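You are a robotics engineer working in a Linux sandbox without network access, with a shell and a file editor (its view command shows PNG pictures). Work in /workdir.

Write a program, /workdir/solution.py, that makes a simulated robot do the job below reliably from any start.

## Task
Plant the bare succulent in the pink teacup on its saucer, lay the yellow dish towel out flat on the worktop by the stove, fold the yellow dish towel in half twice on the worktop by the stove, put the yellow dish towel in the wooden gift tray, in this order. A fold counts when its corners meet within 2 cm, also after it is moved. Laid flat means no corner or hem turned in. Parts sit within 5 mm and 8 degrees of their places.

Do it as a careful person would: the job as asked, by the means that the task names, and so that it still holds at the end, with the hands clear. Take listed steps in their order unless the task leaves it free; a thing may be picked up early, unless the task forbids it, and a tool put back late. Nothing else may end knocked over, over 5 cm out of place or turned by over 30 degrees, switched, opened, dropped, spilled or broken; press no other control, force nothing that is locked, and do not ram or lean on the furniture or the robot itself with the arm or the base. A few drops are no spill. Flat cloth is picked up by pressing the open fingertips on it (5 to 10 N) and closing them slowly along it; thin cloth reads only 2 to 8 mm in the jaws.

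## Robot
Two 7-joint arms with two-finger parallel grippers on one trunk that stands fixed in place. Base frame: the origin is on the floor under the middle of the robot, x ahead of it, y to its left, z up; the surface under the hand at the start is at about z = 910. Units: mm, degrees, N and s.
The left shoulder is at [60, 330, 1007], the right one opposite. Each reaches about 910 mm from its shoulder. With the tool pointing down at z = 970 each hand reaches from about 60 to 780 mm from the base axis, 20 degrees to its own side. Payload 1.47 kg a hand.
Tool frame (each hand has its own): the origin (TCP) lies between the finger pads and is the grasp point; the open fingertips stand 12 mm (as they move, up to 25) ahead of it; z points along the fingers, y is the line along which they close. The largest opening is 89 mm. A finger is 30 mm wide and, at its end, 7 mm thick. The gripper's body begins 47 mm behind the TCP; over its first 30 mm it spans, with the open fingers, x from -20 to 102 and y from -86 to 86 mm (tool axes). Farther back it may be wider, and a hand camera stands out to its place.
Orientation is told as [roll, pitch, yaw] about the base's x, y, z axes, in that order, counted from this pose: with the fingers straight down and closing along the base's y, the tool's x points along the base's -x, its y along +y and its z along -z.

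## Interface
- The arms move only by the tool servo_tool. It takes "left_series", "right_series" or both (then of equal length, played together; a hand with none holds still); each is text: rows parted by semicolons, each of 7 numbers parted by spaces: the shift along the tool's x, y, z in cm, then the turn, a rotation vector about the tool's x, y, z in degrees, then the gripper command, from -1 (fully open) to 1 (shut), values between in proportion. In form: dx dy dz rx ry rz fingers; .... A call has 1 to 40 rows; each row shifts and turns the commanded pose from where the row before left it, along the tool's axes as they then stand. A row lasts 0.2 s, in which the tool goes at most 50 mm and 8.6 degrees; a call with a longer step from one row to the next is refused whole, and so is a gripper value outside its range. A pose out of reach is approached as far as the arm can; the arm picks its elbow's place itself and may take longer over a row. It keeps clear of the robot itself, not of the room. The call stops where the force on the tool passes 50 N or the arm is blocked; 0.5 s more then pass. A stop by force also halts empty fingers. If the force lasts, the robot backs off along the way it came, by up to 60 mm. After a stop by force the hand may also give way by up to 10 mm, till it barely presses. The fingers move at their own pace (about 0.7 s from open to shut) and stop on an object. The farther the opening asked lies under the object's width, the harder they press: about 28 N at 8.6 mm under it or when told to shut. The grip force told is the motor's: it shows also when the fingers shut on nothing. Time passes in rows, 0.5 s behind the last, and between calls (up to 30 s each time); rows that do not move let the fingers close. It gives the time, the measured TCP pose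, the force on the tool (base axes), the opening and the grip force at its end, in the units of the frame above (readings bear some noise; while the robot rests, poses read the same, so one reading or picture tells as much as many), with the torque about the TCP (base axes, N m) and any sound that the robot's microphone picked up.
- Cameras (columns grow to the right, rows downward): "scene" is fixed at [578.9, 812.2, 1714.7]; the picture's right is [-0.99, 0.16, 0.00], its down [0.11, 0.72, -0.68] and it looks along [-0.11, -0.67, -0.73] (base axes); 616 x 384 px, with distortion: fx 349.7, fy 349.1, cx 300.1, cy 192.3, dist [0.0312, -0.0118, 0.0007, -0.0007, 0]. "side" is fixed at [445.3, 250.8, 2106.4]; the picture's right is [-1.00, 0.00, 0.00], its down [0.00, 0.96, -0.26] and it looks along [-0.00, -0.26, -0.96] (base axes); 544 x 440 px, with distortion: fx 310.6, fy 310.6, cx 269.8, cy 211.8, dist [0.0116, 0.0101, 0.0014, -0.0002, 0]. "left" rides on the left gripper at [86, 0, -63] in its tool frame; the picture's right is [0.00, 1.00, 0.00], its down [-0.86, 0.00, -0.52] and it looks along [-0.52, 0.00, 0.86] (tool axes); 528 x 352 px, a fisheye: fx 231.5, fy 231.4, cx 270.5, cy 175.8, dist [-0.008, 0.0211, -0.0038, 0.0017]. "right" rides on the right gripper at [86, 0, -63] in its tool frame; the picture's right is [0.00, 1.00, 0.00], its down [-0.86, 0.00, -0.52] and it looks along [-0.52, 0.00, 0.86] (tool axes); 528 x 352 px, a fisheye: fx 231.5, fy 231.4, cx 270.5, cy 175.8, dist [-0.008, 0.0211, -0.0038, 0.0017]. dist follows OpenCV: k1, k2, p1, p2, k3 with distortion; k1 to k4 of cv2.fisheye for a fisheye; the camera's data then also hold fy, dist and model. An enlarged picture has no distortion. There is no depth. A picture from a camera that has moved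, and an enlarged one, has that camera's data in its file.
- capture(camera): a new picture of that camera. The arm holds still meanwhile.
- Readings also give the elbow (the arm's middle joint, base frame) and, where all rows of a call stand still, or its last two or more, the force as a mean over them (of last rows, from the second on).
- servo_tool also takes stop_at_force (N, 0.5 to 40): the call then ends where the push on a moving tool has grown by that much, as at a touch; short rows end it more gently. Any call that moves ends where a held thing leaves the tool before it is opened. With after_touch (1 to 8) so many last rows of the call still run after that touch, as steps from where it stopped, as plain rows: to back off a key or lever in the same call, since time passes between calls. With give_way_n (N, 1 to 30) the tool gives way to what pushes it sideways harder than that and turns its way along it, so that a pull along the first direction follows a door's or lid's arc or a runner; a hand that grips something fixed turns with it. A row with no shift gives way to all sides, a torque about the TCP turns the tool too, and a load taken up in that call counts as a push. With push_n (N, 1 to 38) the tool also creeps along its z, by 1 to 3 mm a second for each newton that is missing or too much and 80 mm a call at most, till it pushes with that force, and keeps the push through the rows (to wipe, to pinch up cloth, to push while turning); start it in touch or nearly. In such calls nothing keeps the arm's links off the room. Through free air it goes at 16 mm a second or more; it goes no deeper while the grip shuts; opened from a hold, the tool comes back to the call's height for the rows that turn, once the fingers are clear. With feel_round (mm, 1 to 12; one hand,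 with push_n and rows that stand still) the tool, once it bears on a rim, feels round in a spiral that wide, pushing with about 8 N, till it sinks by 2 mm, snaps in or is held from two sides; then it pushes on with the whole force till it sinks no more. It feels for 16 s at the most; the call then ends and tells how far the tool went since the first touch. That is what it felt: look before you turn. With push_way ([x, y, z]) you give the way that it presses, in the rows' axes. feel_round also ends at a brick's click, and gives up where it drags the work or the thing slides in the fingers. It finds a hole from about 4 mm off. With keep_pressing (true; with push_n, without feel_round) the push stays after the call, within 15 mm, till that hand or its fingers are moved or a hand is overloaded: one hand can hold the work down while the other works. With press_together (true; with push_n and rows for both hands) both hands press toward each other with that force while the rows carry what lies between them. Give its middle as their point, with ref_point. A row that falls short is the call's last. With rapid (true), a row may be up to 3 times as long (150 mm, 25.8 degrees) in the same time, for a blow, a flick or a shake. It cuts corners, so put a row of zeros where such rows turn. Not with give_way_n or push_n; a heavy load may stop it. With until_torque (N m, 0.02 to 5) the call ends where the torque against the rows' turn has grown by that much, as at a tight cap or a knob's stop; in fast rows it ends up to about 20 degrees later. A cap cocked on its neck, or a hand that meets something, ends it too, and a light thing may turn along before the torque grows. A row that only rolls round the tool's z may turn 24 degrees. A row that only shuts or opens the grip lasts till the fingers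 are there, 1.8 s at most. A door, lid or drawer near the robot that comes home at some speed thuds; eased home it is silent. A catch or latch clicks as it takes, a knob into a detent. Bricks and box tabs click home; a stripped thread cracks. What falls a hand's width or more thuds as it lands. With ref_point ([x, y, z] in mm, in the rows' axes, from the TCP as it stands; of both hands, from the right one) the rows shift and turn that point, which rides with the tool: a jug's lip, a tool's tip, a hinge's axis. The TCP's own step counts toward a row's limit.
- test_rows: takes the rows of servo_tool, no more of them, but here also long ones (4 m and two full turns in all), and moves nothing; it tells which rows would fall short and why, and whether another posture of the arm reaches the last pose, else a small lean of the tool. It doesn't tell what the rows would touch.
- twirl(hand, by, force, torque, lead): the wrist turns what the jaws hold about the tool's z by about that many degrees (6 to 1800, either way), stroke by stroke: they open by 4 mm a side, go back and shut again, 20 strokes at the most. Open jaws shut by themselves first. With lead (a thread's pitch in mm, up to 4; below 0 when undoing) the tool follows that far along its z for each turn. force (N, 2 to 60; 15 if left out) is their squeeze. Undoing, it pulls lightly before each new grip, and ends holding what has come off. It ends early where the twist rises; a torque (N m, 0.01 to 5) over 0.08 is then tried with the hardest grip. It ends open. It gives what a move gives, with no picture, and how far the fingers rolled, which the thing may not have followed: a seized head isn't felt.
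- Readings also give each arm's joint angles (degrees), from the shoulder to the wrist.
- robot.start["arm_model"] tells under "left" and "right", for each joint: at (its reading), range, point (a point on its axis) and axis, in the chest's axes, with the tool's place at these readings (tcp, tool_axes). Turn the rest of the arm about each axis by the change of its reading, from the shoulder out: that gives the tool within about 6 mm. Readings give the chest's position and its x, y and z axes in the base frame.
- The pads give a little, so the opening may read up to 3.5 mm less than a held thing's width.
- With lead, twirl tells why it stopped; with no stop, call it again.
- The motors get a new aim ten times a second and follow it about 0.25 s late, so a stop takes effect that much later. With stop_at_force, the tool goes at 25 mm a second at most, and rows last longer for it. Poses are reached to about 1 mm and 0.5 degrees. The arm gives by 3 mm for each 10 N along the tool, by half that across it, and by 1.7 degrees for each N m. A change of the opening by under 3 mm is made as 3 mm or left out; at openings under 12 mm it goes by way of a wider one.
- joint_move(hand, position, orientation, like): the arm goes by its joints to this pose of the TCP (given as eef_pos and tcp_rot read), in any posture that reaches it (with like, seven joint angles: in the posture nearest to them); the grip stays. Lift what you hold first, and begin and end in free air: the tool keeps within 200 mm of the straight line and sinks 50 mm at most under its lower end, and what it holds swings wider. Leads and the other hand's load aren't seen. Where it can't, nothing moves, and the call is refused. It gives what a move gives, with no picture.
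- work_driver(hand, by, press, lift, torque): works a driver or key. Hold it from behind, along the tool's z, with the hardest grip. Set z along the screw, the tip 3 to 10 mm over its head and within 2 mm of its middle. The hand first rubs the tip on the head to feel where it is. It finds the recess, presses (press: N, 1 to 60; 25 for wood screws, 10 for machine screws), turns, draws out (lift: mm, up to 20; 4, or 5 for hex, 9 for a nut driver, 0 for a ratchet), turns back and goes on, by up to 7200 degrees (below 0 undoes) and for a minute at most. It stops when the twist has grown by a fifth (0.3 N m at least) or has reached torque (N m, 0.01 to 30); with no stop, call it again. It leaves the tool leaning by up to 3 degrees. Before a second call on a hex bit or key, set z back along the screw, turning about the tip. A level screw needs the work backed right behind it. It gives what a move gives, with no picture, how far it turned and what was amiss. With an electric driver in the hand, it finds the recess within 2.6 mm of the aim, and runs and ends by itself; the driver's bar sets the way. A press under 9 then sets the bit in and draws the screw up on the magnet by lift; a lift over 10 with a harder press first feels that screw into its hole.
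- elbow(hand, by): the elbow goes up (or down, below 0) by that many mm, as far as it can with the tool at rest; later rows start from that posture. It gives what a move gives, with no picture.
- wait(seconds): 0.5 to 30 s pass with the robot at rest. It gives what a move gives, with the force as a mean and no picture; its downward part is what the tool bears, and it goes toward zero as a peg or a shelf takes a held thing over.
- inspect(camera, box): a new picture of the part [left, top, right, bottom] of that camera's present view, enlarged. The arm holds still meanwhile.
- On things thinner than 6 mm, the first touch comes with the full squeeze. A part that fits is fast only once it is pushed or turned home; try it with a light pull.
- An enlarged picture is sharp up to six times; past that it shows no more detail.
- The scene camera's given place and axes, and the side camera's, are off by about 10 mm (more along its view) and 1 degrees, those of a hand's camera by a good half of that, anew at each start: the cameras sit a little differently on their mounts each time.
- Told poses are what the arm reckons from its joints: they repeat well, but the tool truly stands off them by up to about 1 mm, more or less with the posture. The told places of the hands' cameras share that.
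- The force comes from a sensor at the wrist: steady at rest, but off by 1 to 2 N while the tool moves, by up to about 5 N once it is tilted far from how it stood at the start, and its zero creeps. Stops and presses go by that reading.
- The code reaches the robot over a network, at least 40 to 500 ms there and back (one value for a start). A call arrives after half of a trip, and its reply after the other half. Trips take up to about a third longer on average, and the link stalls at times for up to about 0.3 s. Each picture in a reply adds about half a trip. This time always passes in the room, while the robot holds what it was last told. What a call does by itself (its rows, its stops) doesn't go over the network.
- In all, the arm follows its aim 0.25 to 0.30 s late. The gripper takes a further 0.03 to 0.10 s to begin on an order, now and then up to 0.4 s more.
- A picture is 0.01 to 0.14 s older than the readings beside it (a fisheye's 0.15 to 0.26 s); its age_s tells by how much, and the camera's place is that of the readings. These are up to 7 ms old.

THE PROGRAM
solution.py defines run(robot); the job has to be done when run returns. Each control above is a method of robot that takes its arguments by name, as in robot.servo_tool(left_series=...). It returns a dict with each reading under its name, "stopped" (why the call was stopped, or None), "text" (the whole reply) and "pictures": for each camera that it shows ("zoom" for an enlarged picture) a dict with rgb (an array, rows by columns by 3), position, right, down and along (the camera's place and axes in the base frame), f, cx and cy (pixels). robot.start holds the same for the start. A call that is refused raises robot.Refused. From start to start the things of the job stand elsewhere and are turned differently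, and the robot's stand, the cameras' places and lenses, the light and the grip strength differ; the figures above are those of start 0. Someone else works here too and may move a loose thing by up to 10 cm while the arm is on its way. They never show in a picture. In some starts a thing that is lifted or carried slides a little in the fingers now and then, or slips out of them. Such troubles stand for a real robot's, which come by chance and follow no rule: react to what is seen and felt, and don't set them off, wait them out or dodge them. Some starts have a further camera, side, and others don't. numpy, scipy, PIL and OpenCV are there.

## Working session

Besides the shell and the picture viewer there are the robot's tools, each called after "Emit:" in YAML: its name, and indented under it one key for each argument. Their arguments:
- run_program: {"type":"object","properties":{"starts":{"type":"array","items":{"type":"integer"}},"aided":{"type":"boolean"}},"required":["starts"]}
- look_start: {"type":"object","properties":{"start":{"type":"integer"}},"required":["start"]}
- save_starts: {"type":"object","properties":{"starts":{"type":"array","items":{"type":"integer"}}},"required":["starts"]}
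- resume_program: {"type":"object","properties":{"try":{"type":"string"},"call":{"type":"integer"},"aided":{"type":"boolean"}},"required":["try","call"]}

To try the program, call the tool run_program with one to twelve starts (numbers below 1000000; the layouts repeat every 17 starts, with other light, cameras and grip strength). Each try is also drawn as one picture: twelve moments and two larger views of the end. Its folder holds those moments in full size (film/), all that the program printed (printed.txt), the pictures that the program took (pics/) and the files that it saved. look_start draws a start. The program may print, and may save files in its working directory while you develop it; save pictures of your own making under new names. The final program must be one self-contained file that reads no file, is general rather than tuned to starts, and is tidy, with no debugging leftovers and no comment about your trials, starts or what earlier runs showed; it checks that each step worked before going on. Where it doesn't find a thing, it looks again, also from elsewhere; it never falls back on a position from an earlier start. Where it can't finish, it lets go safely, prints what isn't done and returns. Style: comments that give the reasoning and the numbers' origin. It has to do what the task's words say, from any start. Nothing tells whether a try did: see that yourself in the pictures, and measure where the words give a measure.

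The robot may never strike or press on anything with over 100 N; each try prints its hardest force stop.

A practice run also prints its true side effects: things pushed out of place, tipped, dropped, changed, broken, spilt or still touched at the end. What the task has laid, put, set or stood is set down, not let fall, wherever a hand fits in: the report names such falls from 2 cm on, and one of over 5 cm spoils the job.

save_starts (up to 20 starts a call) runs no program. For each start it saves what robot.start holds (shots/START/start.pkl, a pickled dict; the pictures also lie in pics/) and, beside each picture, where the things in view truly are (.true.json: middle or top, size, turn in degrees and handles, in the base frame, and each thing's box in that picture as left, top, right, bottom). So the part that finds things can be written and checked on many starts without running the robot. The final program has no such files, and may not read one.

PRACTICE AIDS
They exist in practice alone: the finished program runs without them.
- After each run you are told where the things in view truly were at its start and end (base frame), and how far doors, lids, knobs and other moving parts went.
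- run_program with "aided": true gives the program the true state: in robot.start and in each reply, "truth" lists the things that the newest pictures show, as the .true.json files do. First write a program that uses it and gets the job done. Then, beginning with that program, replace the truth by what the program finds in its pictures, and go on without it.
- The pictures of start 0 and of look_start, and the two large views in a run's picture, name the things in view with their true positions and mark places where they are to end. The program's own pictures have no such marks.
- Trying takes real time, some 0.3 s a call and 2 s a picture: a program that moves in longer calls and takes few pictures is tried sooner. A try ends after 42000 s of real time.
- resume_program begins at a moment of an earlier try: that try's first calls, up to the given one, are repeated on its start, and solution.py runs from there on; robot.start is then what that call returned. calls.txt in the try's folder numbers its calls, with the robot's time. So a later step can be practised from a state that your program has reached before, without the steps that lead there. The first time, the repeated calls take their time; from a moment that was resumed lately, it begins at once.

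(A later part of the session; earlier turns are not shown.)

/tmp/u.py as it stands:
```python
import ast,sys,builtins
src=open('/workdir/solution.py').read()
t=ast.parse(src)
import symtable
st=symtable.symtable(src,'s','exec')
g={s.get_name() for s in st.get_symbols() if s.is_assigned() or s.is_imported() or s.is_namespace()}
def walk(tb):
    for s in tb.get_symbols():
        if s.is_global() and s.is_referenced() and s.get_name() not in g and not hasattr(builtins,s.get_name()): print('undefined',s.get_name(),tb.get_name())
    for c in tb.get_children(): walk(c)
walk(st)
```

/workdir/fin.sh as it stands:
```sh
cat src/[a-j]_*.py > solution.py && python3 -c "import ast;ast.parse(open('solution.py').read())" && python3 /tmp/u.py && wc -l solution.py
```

Emit:
run_program:
  starts: [0,13,58,23,3,2,12,4,20,7,14,11]
  aided: true

```text
start 0: the program ran to its end; ended at 655 s after 351 calls; force stops 0; side effects: none; picture: runs/072_start0/film.png
truly, at the start (base frame, mm): small pink saucer middle [423.0, -155.0, 919.0], turned -49.0 degrees; pink teacup middle [636.0, -259.0, 936.0], turned -49.0 degrees; bare succulent middle [704.0, -349.0, 945.0], turned -71.0 degrees; yellow dish towel middle [620.0, 68.0, 939.0], its own corners [[582.0, 206.0, 922.0], [647.0, 153.0, 911.0], [676.0, -35.0, 911.0], [571.0, 126.0, 948.0]], 17% lying open; worktop by the stove top [510.0, 0.0, 910.0], turned -90.0 degrees; tray top [572.0, 393.0, 917.0], turned -112.0 degrees; green trellis dome middle [308.0, -550.0, 948.0], turned -90.0 degrees; sweet pea seedling middle [257.0, -670.0, 951.0], turned -90.0 degrees; old red saucepan middle [402.0, -675.0, 962.0], turned -90.0 degrees; sweet pea seedling middle [257.0, -742.0, 951.0], turned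 -90.0 degrees; beaded cane middle [462.0, -895.0, 1060.0], turned -90.0 degrees; sweet pea seedling middle [257.0, -814.0, 951.0], turned -90.0 degrees; blue trellis hoop middle [526.0, -550.0, 918.0], turned -90.0 degrees; beaded cane middle [462.0, -945.0, 1060.0], turned -90.0 degrees; yellow ball finial middle [252.0, -882.0, 929.0], turned -90.0 degrees; beaded cane middle [462.0, -995.0, 1060.0], turned -90.0 degrees
truly, at the end (base frame, mm): small pink saucer middle [561.0, -358.0, 919.0], turned -78.0 degrees; pink teacup middle [564.0, -365.0, 941.0], turned -60.0 degrees; bare succulent middle [560.0, -358.0, 962.0], turned -73.0 degrees; yellow dish towel middle [566.0, 384.0, 920.0], its own corners [[438.0, 354.0, 928.0], [437.0, 354.0, 919.0], [436.0, 356.0, 918.0], [441.0, 361.0, 930.0]], 27% lying open; worktop by the stove top [510.0, 0.0, 910.0], turned -90.0 degrees; tray top [571.0, 391.0, 917.0], turned -112.0 degrees; green trellis dome middle [308.0, -550.0, 948.0], turned -90.0 degrees; sweet pea seedling middle [257.0, -670.0, 951.0], turned -90.0 degrees; blue trellis hoop middle [526.0, -550.0, 918.0], turned -90.0 degrees; wooden gift tray middle [571.0, 391.0, 930.0], turned -112.0 degrees; sweet pea seedling middle [257.0, -742.0, 951.0], turned -90.0 degrees; old red saucepan middle [402.0, -675.0, 962.0], turned -90.0 degrees
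The job is done.
slide planted 1.7 0.9 tilt 0 0 s421 s455 s537 short! short! s232 liesl236:1 liesr276:1 no:8/0.97 relay liesl224:1 liesr224:1 liesl683:1 liesr683:1 FLAT:7/1.0 f1ok(232,323,5)[2/6] f2ok(161,237,6)[2/8/7/13/8/12] f2ok(166,235,5)[1/8/9/13/10/12] in planted 1.7 0.9 tilt 0 0 end[2/7/9/13/10/13] t654 rt1404

start 13: the program ran to its end; ended at 522 s after 296 calls; force stops 0; side effects: none; picture: runs/072_start13/film.png
truly, at the start (base frame, mm): small pink saucer middle [445.0, -308.0, 919.0], turned 28.0 degrees; pink teacup middle [651.0, -232.0, 936.0], turned -117.0 degrees; bare succulent middle [714.0, -408.0, 945.0], turned 171.0 degrees; yellow dish towel middle [602.0, -50.0, 932.0], its own corners [[566.0, 96.0, 932.0], [646.0, 34.0, 911.0], [612.0, -161.0, 911.0], [607.0, -49.0, 967.0]], 21% lying open; worktop by the stove top [510.0, -100.0, 910.0], turned -90.0 degrees; tray top [602.0, 372.0, 917.0], turned -85.0 degrees; green trellis dome middle [308.0, -650.0, 948.0], turned -90.0 degrees; sweet pea seedling middle [257.0, -770.0, 951.0], turned -90.0 degrees; sweet pea seedling middle [257.0, -842.0, 951.0], turned -90.0 degrees; old red saucepan middle [402.0, -775.0, 962.0], turned -90.0 degrees; blue trellis hoop middle [526.0, -650.0, 918.0], turned -90.0 degrees
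truly, at the end (base frame, mm): small pink saucer middle [445.0, -307.0, 919.0], turned 28.0 degrees; pink teacup middle [441.0, -314.0, 941.0], turned -123.0 degrees; bare succulent middle [445.0, -308.0, 962.0], turned -179.0 degrees; yellow dish towel middle [600.0, 368.0, 921.0], its own corners [[506.0, 277.0, 923.0], [506.0, 281.0, 921.0], [495.0, 281.0, 918.0], [503.0, 282.0, 923.0]], 27% lying open; worktop by the stove top [510.0, -100.0, 910.0], turned -90.0 degrees; tray top [601.0, 368.0, 917.0], turned -86.0 degrees; green trellis dome middle [308.0, -650.0, 948.0], turned -90.0 degrees; wooden gift tray middle [601.0, 368.0, 930.0], turned -86.0 degrees
truly, parts that move: cooker oven dial turns from 0 (shut) to 260 (open) degrees: 0 at the start, 0 to 0 on the way, 0 at the end
The job is done.
planted 1.1 1.8 tilt 0 0 s544 s291 liesl244:1 liesr271:1 no:6/0.96 relay liesl224:1 liesr224:1 liesl681:1 liesr683:1 FLAT:4/1.0 f1ok(234,323,9)[13/7] f2ok(166,238,8)[13/5/5/8/13/6] f2ok(168,241,6)[10/6/5/8/12/3] in planted 1.1 1.8 tilt 0 0 end[11/5/4/9/12/3] t522 rt1059

start 58: the program ran to its end; ended at 549 s after 310 calls; force stops 0; side effects: none; picture: runs/072_start58/film.png
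truly, at the start (base frame, mm): small pink saucer middle [514.0, -314.0, 919.0], turned -150.0 degrees; pink teacup middle [670.0, -246.0, 936.0], turned 99.0 degrees; bare succulent middle [644.0, -418.0, 945.0], turned 96.0 degrees; yellow dish towel middle [607.0, -28.0, 936.0], its own corners [[554.0, 73.0, 924.0], [644.0, 48.0, 928.0], [630.0, -159.0, 911.0], [563.0, 46.0, 941.0]], 18% lying open; worktop by the stove top [510.0, 0.0, 910.0], turned -90.0 degrees; tray top [516.0, 366.0, 917.0], turned -96.0 degrees; wooden gift tray middle [516.0, 366.0, 930.0], turned -96.0 degrees
truly, at the end (base frame, mm): small pink saucer middle [513.0, -314.0, 919.0], turned -150.0 degrees; pink teacup middle [511.0, -306.0, 941.0], turned 93.0 degrees; bare succulent middle [513.0, -316.0, 962.0], turned 105.0 degrees; yellow dish towel middle [513.0, 373.0, 922.0], its own corners [[409.0, 300.0, 921.0], [409.0, 300.0, 919.0], [400.0, 303.0, 918.0], [404.0, 304.0, 921.0]], 25% lying open; worktop by the stove top [510.0, 0.0, 910.0], turned -90.0 degrees; tray top [515.0, 369.0, 917.0], turned -97.0 degrees; green trellis dome middle [308.0, -550.0, 948.0], turned -90.0 degrees; wooden gift tray middle [515.0, 369.0, 930.0], turned -97.0 degrees; sweet pea seedling middle [257.0, -670.0, 951.0], turned -90.0 degrees; blue trellis hoop middle [526.0, -550.0, 918.0], turned -90.0 degrees; sweet pea seedling middle [257.0, -742.0, 951.0], turned -90.0 degrees; old red saucepan middle [402.0, -675.0, 962.0], turned -90.0 degrees
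The job is done.
planted 1.8 1.8 tilt 0 0 s514 s267 liesl290:1 liesr266:1 no:17/0.95 relay liesl222:1 liesr234:1 liesl683:1 liesr693:1 FLAT:8/1.0 f1ok(234,325,8)[10/7] f2ok(166,240,8)[10/6/4/5/7/10] f2ok(172,241,9)[9/6/2/4/9/7] in planted 1.8 1.8 tilt 0 0 end[9/6/2/5/9/6] t549 rt1088

start 23: the program ran to its end; ended at 711 s after 393 calls; force stops 0; side effects: none; picture: runs/072_start23/film.png
truly, at the start (base frame, mm): small pink saucer middle [573.0, -280.0, 919.0], turned -95.0 degrees; pink teacup middle [707.0, -235.0, 936.0], turned 177.0 degrees; bare succulent middle [765.0, -419.0, 945.0], turned -141.0 degrees; yellow dish towel middle [598.0, -93.0, 933.0], its own corners [[492.0, 3.0, 922.0], [610.0, -12.0, 911.0], [667.0, -211.0, 911.0], [542.0, -77.0, 965.0]], 23% lying open; worktop by the stove top [510.0, -100.0, 910.0], turned -90.0 degrees; tray top [552.0, 306.0, 917.0], turned -117.0 degrees; green trellis dome middle [308.0, -650.0, 948.0], turned -90.0 degrees; sweet pea seedling middle [257.0, -770.0, 951.0], turned -90.0 degrees; sweet pea seedling middle [257.0, -842.0, 951.0], turned -90.0 degrees; wooden gift tray middle [552.0, 306.0, 930.0], turned -117.0 degrees; old red saucepan middle [402.0, -775.0, 962.0], turned -90.0 degrees
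truly, at the end (base frame, mm): small pink saucer middle [572.0, -280.0, 919.0], turned -95.0 degrees; pink teacup middle [563.0, -281.0, 941.0], turned 175.0 degrees; bare succulent middle [573.0, -281.0, 962.0], turned -128.0 degrees; yellow dish towel middle [549.0, 307.0, 921.0], its own corners [[419.0, 300.0, 925.0], [418.0, 299.0, 918.0], [416.0, 293.0, 919.0], [420.0, 299.0, 921.0]], 27% lying open; worktop by the stove top [510.0, -100.0, 910.0], turned -90.0 degrees; tray top [553.0, 308.0, 917.0], turned -118.0 degrees; green trellis dome middle [308.0, -650.0, 948.0], turned -90.0 degrees; wooden gift tray middle [553.0, 308.0, 930.0], turned -118.0 degrees
truly, parts that move: cooker oven dial turns from 0 (shut) to 260 (open) degrees: 0 at the start, 0 to 0 on the way, 0 at the end
The job is done.
planted 1.8 1.3 tilt 0 0 short! short! short! short! s476 s420 s427 s554 s289 short! short! liesl276:1 liesr243:1 no:19/0.99 relay liesl225:0 liesr221:1 PRESS liesl225:1 liesl682:1 liesr681:1 FLAT:8/1.0 f1ok(229,324,5)[5/15] f2ok(167,233,5)[5/3/5/7/6/3] f2ok(166,237,10)[6/4/7/7/9/3] in planted 1.8 1.3 tilt 0 0 end[6/4/7/7/9/3] t711 rt1537

start 3: the program ran to its end; ended at 678 s after 401 calls; force stops 0; side effects: none; picture: runs/072_start3/film.png
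truly, at the start (base frame, mm): small pink saucer middle [609.0, -307.0, 919.0], turned -119.0 degrees; pink teacup middle [682.0, -174.0, 936.0], turned 177.0 degrees; bare succulent middle [657.0, -434.0, 945.0], turned 106.0 degrees; yellow dish towel middle [588.0, -21.0, 935.0], its own corners [[465.0, 30.0, 925.0], [568.0, 74.0, 912.0], [693.0, -127.0, 911.0], [529.0, 4.0, 932.0]], 20% lying open; worktop by the stove top [510.0, 0.0, 910.0], turned -90.0 degrees; tray top [496.0, 391.0, 917.0], turned -96.0 degrees; green trellis dome middle [308.0, -550.0, 948.0], turned -90.0 degrees; blue trellis hoop middle [526.0, -550.0, 918.0], turned -90.0 degrees; wooden gift tray middle [496.0, 391.0, 930.0], turned -96.0 degrees
truly, at the end (base frame, mm): small pink saucer middle [609.0, -308.0, 919.0], turned -119.0 degrees; pink teacup middle [601.0, -305.0, 941.0], turned 164.0 degrees; bare succulent middle [610.0, -306.0, 962.0], turned 119.0 degrees; yellow dish towel middle [496.0, 394.0, 920.0], its own corners [[381.0, 325.0, 918.0], [379.0, 332.0, 919.0], [379.0, 333.0, 924.0], [380.0, 334.0, 918.0]], 27% lying open; worktop by the stove top [510.0, 0.0, 910.0], turned -90.0 degrees; tray top [491.0, 394.0, 917.0], turned -95.0 degrees; green trellis dome middle [308.0, -550.0, 948.0], turned -90.0 degrees; wooden gift tray middle [491.0, 394.0, 930.0], turned -95.0 degrees; sweet pea seedling middle [257.0, -670.0, 951.0], turned -90.0 degrees; blue trellis hoop middle [526.0, -550.0, 918.0], turned -90.0 degrees; sweet pea seedling middle [257.0, -742.0, 951.0], turned -90.0 degrees; old red saucepan middle [402.0, -675.0, 962.0], turned -90.0 degrees
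Trying again: the open jaws did not get down round the succulent
The job is done.
AGAIN(put_plant:the open jaws did not get down round the succ) planted 0.8 1.5 tilt 0 0 short! s427 s503 s277 short! no:79/0.63 TURN-90 no:30/0.64 relayX no:11/0.92 TURN90 liesl237:1 liesr244:1 no:11/0.87 relay liesl221:0 liesr223:1 PRESS liesl221:1 liesl681:1 liesr683:1 FLAT:10/1.0 f1ok(232,330,5)[14/8] f2ok(164,239,8)[3/10/8/6/7/4] f2ok(170,237,5)[5/9/6/6/9/3] in planted 0.8 1.5 tilt 0 0 end[5/9/7/6/10/2] t678 rt1456

start 2: the program ran to its end; ended at 664 s after 304 calls; force stops 0; side effects: none; picture: runs/072_start2/film.png
truly, at the start (base frame, mm): small pink saucer middle [418.0, -210.0, 919.0], turned -13.0 degrees; pink teacup middle [634.0, -30.0, 936.0], turned 103.0 degrees; bare succulent middle [731.0, -265.0, 945.0], turned 56.0 degrees; yellow dish towel middle [704.0, 117.0, 937.0], its own corners [[592.0, 218.0, 916.0], [687.0, 194.0, 911.0], [765.0, 19.0, 911.0], [649.0, 173.0, 952.0]], 19% lying open; worktop by the stove top [510.0, 100.0, 910.0], turned -90.0 degrees; tray top [492.0, 491.0, 917.0], turned -96.0 degrees; green trellis dome middle [308.0, -450.0, 948.0], turned -90.0 degrees; sweet pea seedling middle [257.0, -570.0, 951.0], turned -90.0 degrees; sweet pea seedling middle [257.0, -642.0, 951.0], turned -90.0 degrees; old red saucepan middle [402.0, -575.0, 962.0], turned -90.0 degrees; sweet pea seedling middle [257.0, -714.0, 951.0], turned -90.0 degrees; beaded cane middle [462.0, -795.0, 1060.0], turned -90.0 degrees; blue trellis hoop middle [526.0, -450.0, 918.0], turned -90.0 degrees; yellow ball finial middle [252.0, -782.0, 929.0], turned -90.0 degrees; beaded cane middle [462.0, -845.0, 1060.0], turned -90.0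 degrees
truly, at the end (base frame, mm): small pink saucer middle [560.0, -286.0, 919.0], turned -26.0 degrees; pink teacup middle [560.0, -278.0, 941.0], turned 81.0 degrees; bare succulent middle [559.0, -288.0, 962.0], turned 56.0 degrees; yellow dish towel middle [482.0, 495.0, 921.0], its own corners [[370.0, 426.0, 925.0], [372.0, 431.0, 920.0], [364.0, 430.0, 918.0], [368.0, 433.0, 925.0]], 27% lying open; worktop by the stove top [510.0, 100.0, 910.0], turned -90.0 degrees; tray top [489.0, 494.0, 917.0], turned -96.0 degrees; green trellis dome middle [308.0, -450.0, 948.0], turned -90.0 degrees; sweet pea seedling middle [257.0, -570.0, 951.0], turned -90.0 degrees; sweet pea seedling middle [257.0, -642.0, 951.0], turned -90.0 degrees; wooden gift tray middle [489.0, 494.0, 930.0], turned -96.0 degrees; old red saucepan middle [402.0, -575.0, 962.0], turned -90.0 degrees; blue trellis hoop middle [526.0, -450.0, 918.0], turned -90.0 degrees; sweet pea seedling middle [257.0, -714.0, 951.0], turned -90.0 degrees
The job is done.
slide planted 1.7 1.2 tilt 0 0 s536 s274 liesl254:1 liesr269:1 no:9/0.93 relay liesl226:1 liesr238:1 liesl684:1 liesr697:1 FLAT:8/1.0 f1ok(233,327,5)[6/3] f2ok(165,238,6)[7/8/7/10/9/8] f2ok(169,241,4)[8/7/6/7/9/7] in planted 1.7 1.2 tilt 0 0 end[8/7/7/8/10/6] t663 rt1315

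start 12: the program ran to its end; ended at 560 s after 303 calls; force stops 0; side effects: none; picture: runs/072_start12/film.png
truly, at the start (base frame, mm): small pink saucer middle [567.0, -317.0, 919.0], turned -161.0 degrees; pink teacup middle [581.0, -180.0, 936.0], turned 122.0 degrees; bare succulent middle [705.0, -343.0, 945.0], turned -154.0 degrees; yellow dish towel middle [564.0, -43.0, 930.0], its own corners [[512.0, 102.0, 913.0], [591.0, 41.0, 911.0], [551.0, -136.0, 911.0], [444.0, -108.0, 912.0]], 25% lying open; worktop by the stove top [510.0, 0.0, 910.0], turned -90.0 degrees; tray top [577.0, 433.0, 917.0], turned -92.0 degrees; green trellis dome middle [308.0, -550.0, 948.0], turned -90.0 degrees; sweet pea seedling middle [257.0, -670.0, 951.0], turned -90.0 degrees; old red saucepan middle [402.0, -675.0, 962.0], turned -90.0 degrees; sweet pea seedling middle [257.0, -742.0, 951.0], turned -90.0 degrees; sweet pea seedling middle [257.0, -814.0, 951.0], turned -90.0 degrees; beaded cane middle [462.0, -895.0, 1060.0], turned -90.0 degrees; blue trellis hoop middle [526.0, -550.0, 918.0], turned -90.0 degrees; beaded cane middle [462.0, -945.0, 1060.0], turned -90.0 degrees; yellow ball finial middle [252.0, -882.0, 929.0], turned -90.0 degrees; beaded cane middle [462.0, -995.0, 1060.0], turned -90.0 degrees
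truly, at the end (base frame, mm): small pink saucer middle [567.0, -317.0, 919.0], turned -161.0 degrees; pink teacup middle [564.0, -308.0, 941.0], turned 108.0 degrees; bare succulent middle [567.0, -317.0, 962.0], turned -151.0 degrees; yellow dish towel middle [567.0, 431.0, 920.0], its own corners [[459.0, 354.0, 925.0], [460.0, 359.0, 920.0], [455.0, 358.0, 918.0], [459.0, 360.0, 925.0]], 28% lying open; worktop by the stove top [510.0, 0.0, 910.0], turned -90.0 degrees; tray top [573.0, 433.0, 917.0], turned -91.0 degrees; green trellis dome middle [308.0, -550.0, 948.0], turned -90.0 degrees; sweet pea seedling middle [257.0, -670.0, 951.0], turned -90.0 degrees; blue trellis hoop middle [526.0, -550.0, 918.0], turned -90.0 degrees; wooden gift tray middle [573.0, 433.0, 930.0], turned -91.0 degrees; sweet pea seedling middle [257.0, -742.0, 951.0], turned -90.0 degrees; old red saucepan middle [402.0, -675.0, 962.0], turned -90.0 degrees
The job is done.
planted 0.5 0.5 tilt 0 0 s549 s288 liesl257:1 liesr267:1 no:14/0.94 relay liesl223:1 liesr226:1 liesl683:1 liesr683:1 FLAT:8/0.99 f1ok(232,325,5)[7/1] f2ok(164,235,5)[8/4/8/10/8/8] f2ok(168,237,5)[5/6/6/8/8/5] in planted 0.5 0.5 tilt 0 0 end[5/6/7/8/9/5] t560 rt1186

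start 4: the program ran to its end; ended at 608 s after 351 calls; force stops 0; side effects: none; picture: runs/072_start4/film.png
truly, at the start (base frame, mm): small pink saucer middle [536.0, -353.0, 919.0], turned -81.0 degrees; pink teacup middle [663.0, -267.0, 936.0], turned -63.0 degrees; bare succulent middle [684.0, -448.0, 945.0], turned -152.0 degrees; yellow dish towel middle [559.0, -6.0, 933.0], its own corners [[477.0, 102.0, 922.0], [572.0, 69.0, 923.0], [613.0, -117.0, 911.0], [497.0, 37.0, 946.0]], 19% lying open; worktop by the stove top [510.0, 0.0, 910.0], turned -90.0 degrees; tray top [535.0, 471.0, 917.0], turned -83.0 degrees
truly, at the end (base frame, mm): small pink saucer middle [536.0, -353.0, 919.0], turned -81.0 degrees; pink teacup middle [538.0, -362.0, 941.0], turned -73.0 degrees; bare succulent middle [534.0, -352.0, 962.0], turned -143.0 degrees; yellow dish towel middle [531.0, 475.0, 922.0], its own corners [[443.0, 380.0, 920.0], [446.0, 379.0, 919.0], [440.0, 379.0, 918.0], [438.0, 386.0, 931.0]], 26% lying open; worktop by the stove top [510.0, 0.0, 910.0], turned -90.0 degrees; tray top [532.0, 473.0, 917.0], turned -82.0 degrees; green trellis dome middle [308.0, -550.0, 948.0], turned -90.0 degrees; sweet pea seedling middle [257.0, -670.0, 951.0], turned -90.0 degrees; wooden gift tray middle [532.0, 473.0, 930.0], turned -82.0 degrees; blue trellis hoop middle [526.0, -550.0, 918.0], turned -90.0 degrees; old red saucepan middle [402.0, -675.0, 962.0], turned -90.0 degrees
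The job is done.
planted 0.7 2.0 tilt 0 0 s392 s487 s514 s266 liesl241:1 liesr274:1 no:15/0.98 relay liesl220:1 liesr225:1 liesl679:1 liesr684:1 FLAT:7/0.99 f1ok(234,324,7)[8/3] f2ok(169,241,7)[8/13/5/15/4/17] f2ok(171,238,7)[6/12/4/14/3/15] in planted 0.7 2.0 tilt 0 0 end[6/13/3/14/3/16] t608 rt1423

start 20: the program ran to its end; ended at 902 s after 449 calls; force stops 0; side effects: none; picture: runs/072_start20/film.png
truly, at the start (base frame, mm): small pink saucer middle [609.0, -307.0, 919.0], turned -119.0 degrees; pink teacup middle [682.0, -174.0, 936.0], turned 177.0 degrees; bare succulent middle [657.0, -434.0, 945.0], turned 106.0 degrees; yellow dish towel middle [588.0, -21.0, 935.0], its own corners [[465.0, 30.0, 925.0], [568.0, 74.0, 912.0], [693.0, -127.0, 911.0], [529.0, 4.0, 932.0]], 20% lying open; worktop by the stove top [510.0, 0.0, 910.0], turned -90.0 degrees; tray top [496.0, 391.0, 917.0], turned -96.0 degrees; green trellis dome middle [308.0, -550.0, 948.0], turned -90.0 degrees; blue trellis hoop middle [526.0, -550.0, 918.0], turned -90.0 degrees
truly, at the end (base frame, mm): small pink saucer middle [609.0, -307.0, 919.0], turned -119.0 degrees; pink teacup middle [601.0, -304.0, 941.0], turned 165.0 degrees; bare succulent middle [610.0, -308.0, 962.0], turned 118.0 degrees; yellow dish towel middle [329.0, -6.0, 911.0], its own corners [[166.0, -109.0, 908.0], [479.0, -119.0, 911.0], [487.0, -118.0, 911.0], [173.0, -109.0, 920.0]], 51% lying open; worktop by the stove top [510.0, 0.0, 910.0], turned -90.0 degrees; tray top [631.0, 391.0, 917.0], turned -90.0 degrees; middle back unit cupboard door middle [257.0, -65.0, 515.0], turned to 0.0 degrees (shut 0.0, open 94.0)
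truly, parts that move: middle back unit cupboard door turns from 0 (shut) to 94 (open) degrees: 0 at the start, 0 to 0 on the way, 0 at the end
Trying again: the towel slipped out
Trying again: two opposite corners were not found
planted 1.0 1.7 tilt 0 0 s435 AGAIN(through:the towel slipped out) s482 s485 s475 s419 AGAIN(unfold:two opposite corners were not found) s420 s403 s484 s519 s291 liesl278:1 liesr238:1 no:18/0.96 relay liesl240:1 liesr240:1 liesl697:1 liesr695:1 FLAT:9/0.99 f1ok(230,330,6)[9/9] CAP end[8/13] t902 rt2204

start 7: the program ran to its end; ended at 644 s after 356 calls; force stops 0; side effects: none; picture: runs/072_start7/film.png
truly, at the start (base frame, mm): small pink saucer middle [514.0, -314.0, 919.0], turned -150.0 degrees; pink teacup middle [670.0, -246.0, 936.0], turned 99.0 degrees; bare succulent middle [644.0, -418.0, 945.0], turned 96.0 degrees; yellow dish towel middle [607.0, -28.0, 936.0], its own corners [[554.0, 73.0, 924.0], [644.0, 48.0, 928.0], [630.0, -159.0, 911.0], [563.0, 46.0, 941.0]], 18% lying open; worktop by the stove top [510.0, 0.0, 910.0], turned -90.0 degrees; tray top [516.0, 366.0, 917.0], turned -96.0 degrees; green trellis dome middle [308.0, -550.0, 948.0], turned -90.0 degrees; sweet pea seedling middle [257.0, -670.0, 951.0], turned -90.0 degrees; sweet pea seedling middle [257.0, -742.0, 951.0], turned -90.0 degrees; old red saucepan middle [402.0, -675.0, 962.0], turned -90.0 degrees; sweet pea seedling middle [257.0, -814.0, 951.0], turned -90.0 degrees
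truly, at the end (base frame, mm): small pink saucer middle [514.0, -314.0, 919.0], turned -150.0 degrees; pink teacup middle [513.0, -306.0, 941.0], turned 93.0 degrees; bare succulent middle [514.0, -314.0, 962.0], turned 107.0 degrees; yellow dish towel middle [510.0, 365.0, 921.0], its own corners [[396.0, 296.0, 920.0], [403.0, 296.0, 920.0], [398.0, 300.0, 918.0], [395.0, 306.0, 927.0]], 27% lying open; worktop by the stove top [510.0, 0.0, 910.0], turned -90.0 degrees; tray top [511.0, 368.0, 917.0], turned -96.0 degrees; green trellis dome middle [308.0, -550.0, 948.0], turned -90.0 degrees; wooden gift tray middle [511.0, 368.0, 930.0], turned -96.0 degrees; sweet pea seedling middle [257.0, -670.0, 951.0], turned -90.0 degrees; blue trellis hoop middle [526.0, -550.0, 918.0], turned -90.0 degrees; sweet pea seedling middle [257.0, -742.0, 951.0], turned -90.0 degrees; old red saucepan middle [402.0, -675.0, 962.0], turned -90.0 degrees
truly, parts that move: middle back unit cupboard door turns from 0 (shut) to 94 (open) degrees: 0 at the start, 0 to 0 on the way, 0 at the end
The job is done.
planted 1.1 1.1 tilt 0 0 s407 s479 s530 s240 liesl343:1 liesr269:1 no:19/0.85 relay liesl238:1 liesr238:1 liesl696:1 liesr693:1 FLAT:9/0.99 f1ok(232,324,6)[4/4] f2ok(165,238,7)[3/9/6/11/5/11] f2ok(173,237,6)[6/12/7/11/5/14] in planted 1.1 1.1 tilt 0 0 end[6/12/7/11/4/14] t644 rt1492

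start 14: the program ran to its end; ended at 718 s after 360 calls; force stops 0; side effects: none; picture: runs/072_start14/film.png
truly, at the start (base frame, mm): small pink saucer middle [530.0, -300.0, 919.0], turned -102.0 degrees; pink teacup middle [710.0, -205.0, 936.0], turned 29.0 degrees; bare succulent middle [694.0, -392.0, 945.0], turned -165.0 degrees; yellow dish towel middle [658.0, 31.0, 936.0], its own corners [[548.0, 137.0, 911.0], [660.0, 102.0, 911.0], [727.0, -74.0, 911.0], [605.0, 76.0, 954.0]], 19% lying open; worktop by the stove top [510.0, 0.0, 910.0], turned -90.0 degrees; tray top [566.0, 410.0, 917.0], turned -92.0 degrees; green trellis dome middle [308.0, -550.0, 948.0], turned -90.0 degrees; sweet pea seedling middle [257.0, -670.0, 951.0], turned -90.0 degrees; sweet pea seedling middle [257.0, -742.0, 951.0], turned -90.0 degrees; old red saucepan middle [402.0, -675.0, 962.0], turned -90.0 degrees; sweet pea seedling middle [257.0, -814.0, 951.0], turned -90.0 degrees
truly, at the end (base frame, mm): small pink saucer middle [530.0, -300.0, 919.0], turned -102.0 degrees; pink teacup middle [538.0, -298.0, 941.0], turned 21.0 degrees; bare succulent middle [529.0, -300.0, 962.0], turned -159.0 degrees; yellow dish towel middle [573.0, 411.0, 920.0], its own corners [[464.0, 333.0, 921.0], [465.0, 333.0, 920.0], [465.0, 337.0, 918.0], [464.0, 341.0, 923.0]], 27% lying open; worktop by the stove top [510.0, 0.0, 910.0], turned -90.0 degrees; tray top [565.0, 412.0, 917.0], turned -92.0 degrees; green trellis dome middle [308.0, -550.0, 948.0], turned -90.0 degrees; sweet pea seedling middle [257.0, -670.0, 951.0], turned -90.0 degrees; blue trellis hoop middle [526.0, -550.0, 918.0], turned -90.0 degrees; wooden gift tray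 middle [565.0, 412.0, 930.0], turned -92.0 degrees; sweet pea seedling middle [257.0, -742.0, 951.0], turned -90.0 degrees; old red saucepan middle [402.0, -675.0, 962.0], turned -90.0 degrees
The job is done.
planted 1.3 1.4 tilt 0 0 s505 s493 s485 s498 s257 liesl237:1 liesr268:1 no:10/0.97 relay liesl224:1 liesr224:1 liesl684:1 liesr682:1 FLAT:6/1.0 f1ok(232,324,5)[4/4] f2ok(163,238,7)[4/6/2/5/5/8] f2ok(169,235,6)[5/8/1/5/5/8] in planted 1.3 1.4 tilt 0 0 end[4/8/1/6/5/8] t718 rt1621

start 11: the program ran to its end; ended at 556 s after 304 calls; force stops 0; side effects: none; picture: runs/072_start11/film.png
truly, at the start (base frame, mm): small pink saucer middle [480.0, -69.0, 919.0], turned 14.0 degrees; pink teacup middle [714.0, -118.0, 936.0], turned -39.0 degrees; bare succulent middle [625.0, -257.0, 945.0], turned -15.0 degrees; yellow dish towel middle [609.0, 65.0, 934.0], its own corners [[550.0, 209.0, 920.0], [635.0, 139.0, 911.0], [649.0, -49.0, 911.0], [567.0, 116.0, 917.0]], 20% lying open; worktop by the stove top [510.0, 100.0, 910.0], turned -90.0 degrees; tray top [567.0, 504.0, 917.0], turned -117.0 degrees; beaded cane middle [462.0, -795.0, 1060.0], turned -90.0 degrees; old red saucepan middle [402.0, -575.0, 962.0], turned -90.0 degrees; beaded cane middle [462.0, -845.0, 1060.0], turned -90.0 degrees; beaded cane middle [462.0, -895.0, 1060.0], turned -90.0 degrees; trellis leaflet middle [716.0, -610.0, 1043.0], turned -90.0 degrees; sweet pea seedling middle [257.0, -642.0, 951.0], turned -90.0 degrees; blue trellis hoop middle [526.0, -450.0, 918.0], turned -90.0 degrees; sweet pea seedling middle [257.0, -570.0, 951.0], turned -90.0 degrees; sweet pea seedling middle [257.0, -714.0, 951.0], turned -90.0 degrees; cane rack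 middle [462.0, -870.0, 930.0], turned -90.0 degrees
truly, at the end (base frame, mm): small pink saucer middle [541.0, -305.0, 919.0], turned -14.0 degrees; pink teacup middle [546.0, -314.0, 941.0], turned -58.0 degrees; bare succulent middle [543.0, -306.0, 962.0], turned -19.0 degrees; yellow dish towel middle [576.0, 500.0, 920.0], its own corners [[447.0, 471.0, 921.0], [449.0, 475.0, 920.0], [446.0, 475.0, 918.0], [448.0, 477.0, 923.0]], 27% lying open; worktop by the stove top [510.0, 100.0, 910.0], turned -90.0 degrees; tray top [569.0, 501.0, 917.0], turned -117.0 degrees; green trellis dome middle [308.0, -450.0, 948.0], turned -90.0 degrees; sweet pea seedling middle [257.0, -570.0, 951.0], turned -90.0 degrees; sweet pea seedling middle [257.0, -642.0, 951.0], turned -90.0 degrees; old red saucepan middle [402.0, -575.0, 962.0], turned -90.0 degrees; blue trellis hoop middle [526.0, -450.0, 918.0], turned -90.0 degrees; sweet pea seedling middle [257.0, -714.0, 951.0], turned -90.0 degrees; wooden gift tray middle [569.0, 501.0, 930.0], turned -117.0 degrees
The job is done.
slide planted 1.4 1.8 tilt 0 0 s520 s287 liesl256:1 liesr272:1 no:21/0.93 relay liesl225:1 liesr225:1 liesl686:1 liesr683:1 FLAT:7/1.0 f1ok(233,325,6)[7/1] f2ok(165,236,6)[3/4/7/5/5/4] f2ok(170,236,6)[3/6/6/5/6/3] in planted 1.4 1.8 tilt 0 0 end[3/6/4/5/5/3] t556 rt1147
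```

```bash
cd /workdir && sh fin.sh && python3 t45.py 72; python3 t47.py 72
```

```text
1819 solution.py
072_start0   seen [  -1    4   -8   -0] drag [  10    1  -13   -1] laid [   4    1  -11   -2] gap [  -6    0    2   -1] z [   1    6] w [ 313  310] held [   0   -1] 13
072_start11  seen [   1    1   -6   -3] drag [   9    1  -12   -1] laid [   8    0   -9    6] gap [  -1   -1    3    7] z [   1    7] w [ 313  304] held [   0    0] 12
072_start12  seen [  -2    4   -4    2] drag [   7    1  -10    1] laid [   6    0   -4    5] gap [  -1   -1    6    4] z [   1    3] w [ 316  309] held [   1    1] 12
072_start13  seen [  -2    1   -1    0] drag [   3    0   -4    0] laid [  10   -2    8    3] gap [   7   -2   12    3] z [   1    1] w [ 318  311] held [   0    2] 18
072_start14  seen [  -3    1   -5   -6] drag [   3    0   -3    0] laid [  -1   -1   -5   -4] gap [  -4   -1   -2   -4] z [   2    1] w [ 313  312] held [   0    0] 7
072_start2   seen [  -2    4   -5    0] drag [   4    0   -7    0] laid [   6   -1   -2    3] gap [   2   -1    5    3] z [   1    1] w [ 316  307] held [   0    0] 12
072_start20  seen [  -3    2   -2   -2] drag [   5    1   -5   -1] laid [   6   -6   -3  -10] gap [   1   -7    2   -9] z [   8    1] w [ 310  316] held [   1    0] 14
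072_start23  seen [  -3   -2   -4   -1] drag [   0    0   -1    0] laid [   0  -12    2   -5] gap [   0  -12    3   -5] z [   1    1] w [ 317  308] held [   1    1] 10
072_start3   seen [  -1    0   -6   -3] drag [   4    0   -3    0] laid [   4  -11   -4   -8] gap [   0  -11   -1   -8] z [   1    1] w [ 316  314] held [   1    1] 11
072_start4   seen [  -3    4   -8    2] drag [   5    1   -5    1] laid [   8    0    3    1] gap [   3   -1    8    0] z [   1    1] w [ 315  314] held [   1    1] 16
072_start58  seen [  -2    4   -5   -1] drag [   7    1   -8    0] laid [  13   -2    2    1] gap [   6   -3   10    1] z [   1    1] w [ 314  309] held [   1    1] 17
072_start7   seen [  -1    2   -4   -2] drag [   4    0   -5    0] laid [   1    0   -3   -2] gap [  -3    0    2   -2] z [   1    1] w [ 311  308] held [  -1   -1] 9
[-1.9, 2.0, -4.8, -1.2, 5.1, 0.5, -6.3, -0.1, 5.4, -2.8, -2.2, -1.0, 0.3, -3.3, 4.2, -0.9, 1.7, 2.1, 314.3, 310.2, 0.4, 0.4]
[1.1, 1.9, 2.0, 2.2, 2.7, 0.5, 3.6, 0.6, 3.9, 4.2, 5.0, 4.8, 3.7, 4.1, 4.0, 4.7, 1.9, 2.1, 2.3, 3.3, 0.6, 0.9]
072_start0   widths [ 230  231  230] inset [ -21] seen [  -1] dragy [   0] laid [  -6] outer dy [  -2] mean dy [  -1] dx [  -1   -8    0] z [   9   12] max [  14]
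072_start11  widths [ 230  231  230] inset [ -17] seen [  -2] dragy [   1] laid [  -5] outer dy [   0] mean dy [  -0] dx [   6    2   -3] z [   4    6] max [   7]
072_start12  widths [ 232  228  232] inset [ -20] seen [   1] dragy [   0] laid [  -2] outer dy [   2] mean dy [  -1] dx [  -2    2   -5] z [  10    9] max [  10]
072_start13  widths [ 233  228  235] inset [ -16] seen [   1] dragy [   0] laid [  -0] outer dy [   7] mean dy [   2] dx [   2    5    0] z [   6    6] max [  13]
072_start14  widths [ 232  228  230] inset [ -22] seen [  -0] dragy [  -1] laid [  -4] outer dy [  -1] mean dy [  -1] dx [   1   -5   -4] z [   4    6] max [   8]
072_start2   widths [ 232  230  232] inset [ -18] seen [  -1] dragy [   0] laid [  -4] outer dy [   1] mean dy [   0] dx [  -4    2   -3] z [   9    9] max [  10]
072_start23  widths [ 227  225  225] inset [ -22] seen [   3] dragy [   1] laid [  -4] outer dy [   2] mean dy [   0] dx [  -4   -2    5] z [   3    6] max [   7]
072_start3   widths [ 230  233  229] inset [ -22] seen [  -3] dragy [   0] laid [  -6] outer dy [  -3] mean dy [  -3] dx [  -2    0   10] z [   2    5] max [  10]
072_start4   widths [ 230  227  229] inset [ -22] seen [  -2] dragy [  -2] laid [  -4] outer dy [  -1] mean dy [  -3] dx [ -10   -2    1] z [  13    3] max [  17]
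072_start58  widths [ 233  228  232] inset [ -18] seen [  -2] dragy [  -1] laid [  -3] outer dy [   1] mean dy [  -1] dx [  -4   -3    0] z [   5    3] max [  10]
072_start7   widths [ 227  227  226] inset [ -25] seen [  -2] dragy [   0] laid [  -2] outer dy [  -4] mean dy [  -5] dx [   1   -6    2] z [   4   10] max [  12]
[230.6, 228.8, 230.0, -20.1, -0.7, -0.2, -3.6, 0.2, -1.1, -1.8, -1.5, 0.3, 6.3, 6.8, 10.8]
[2.1, 2.2, 2.7, 2.6, 1.8, 0.8, 1.6, 2.9, 1.9, 4.0, 3.8, 4.1, 3.3, 2.7, 2.9]
```

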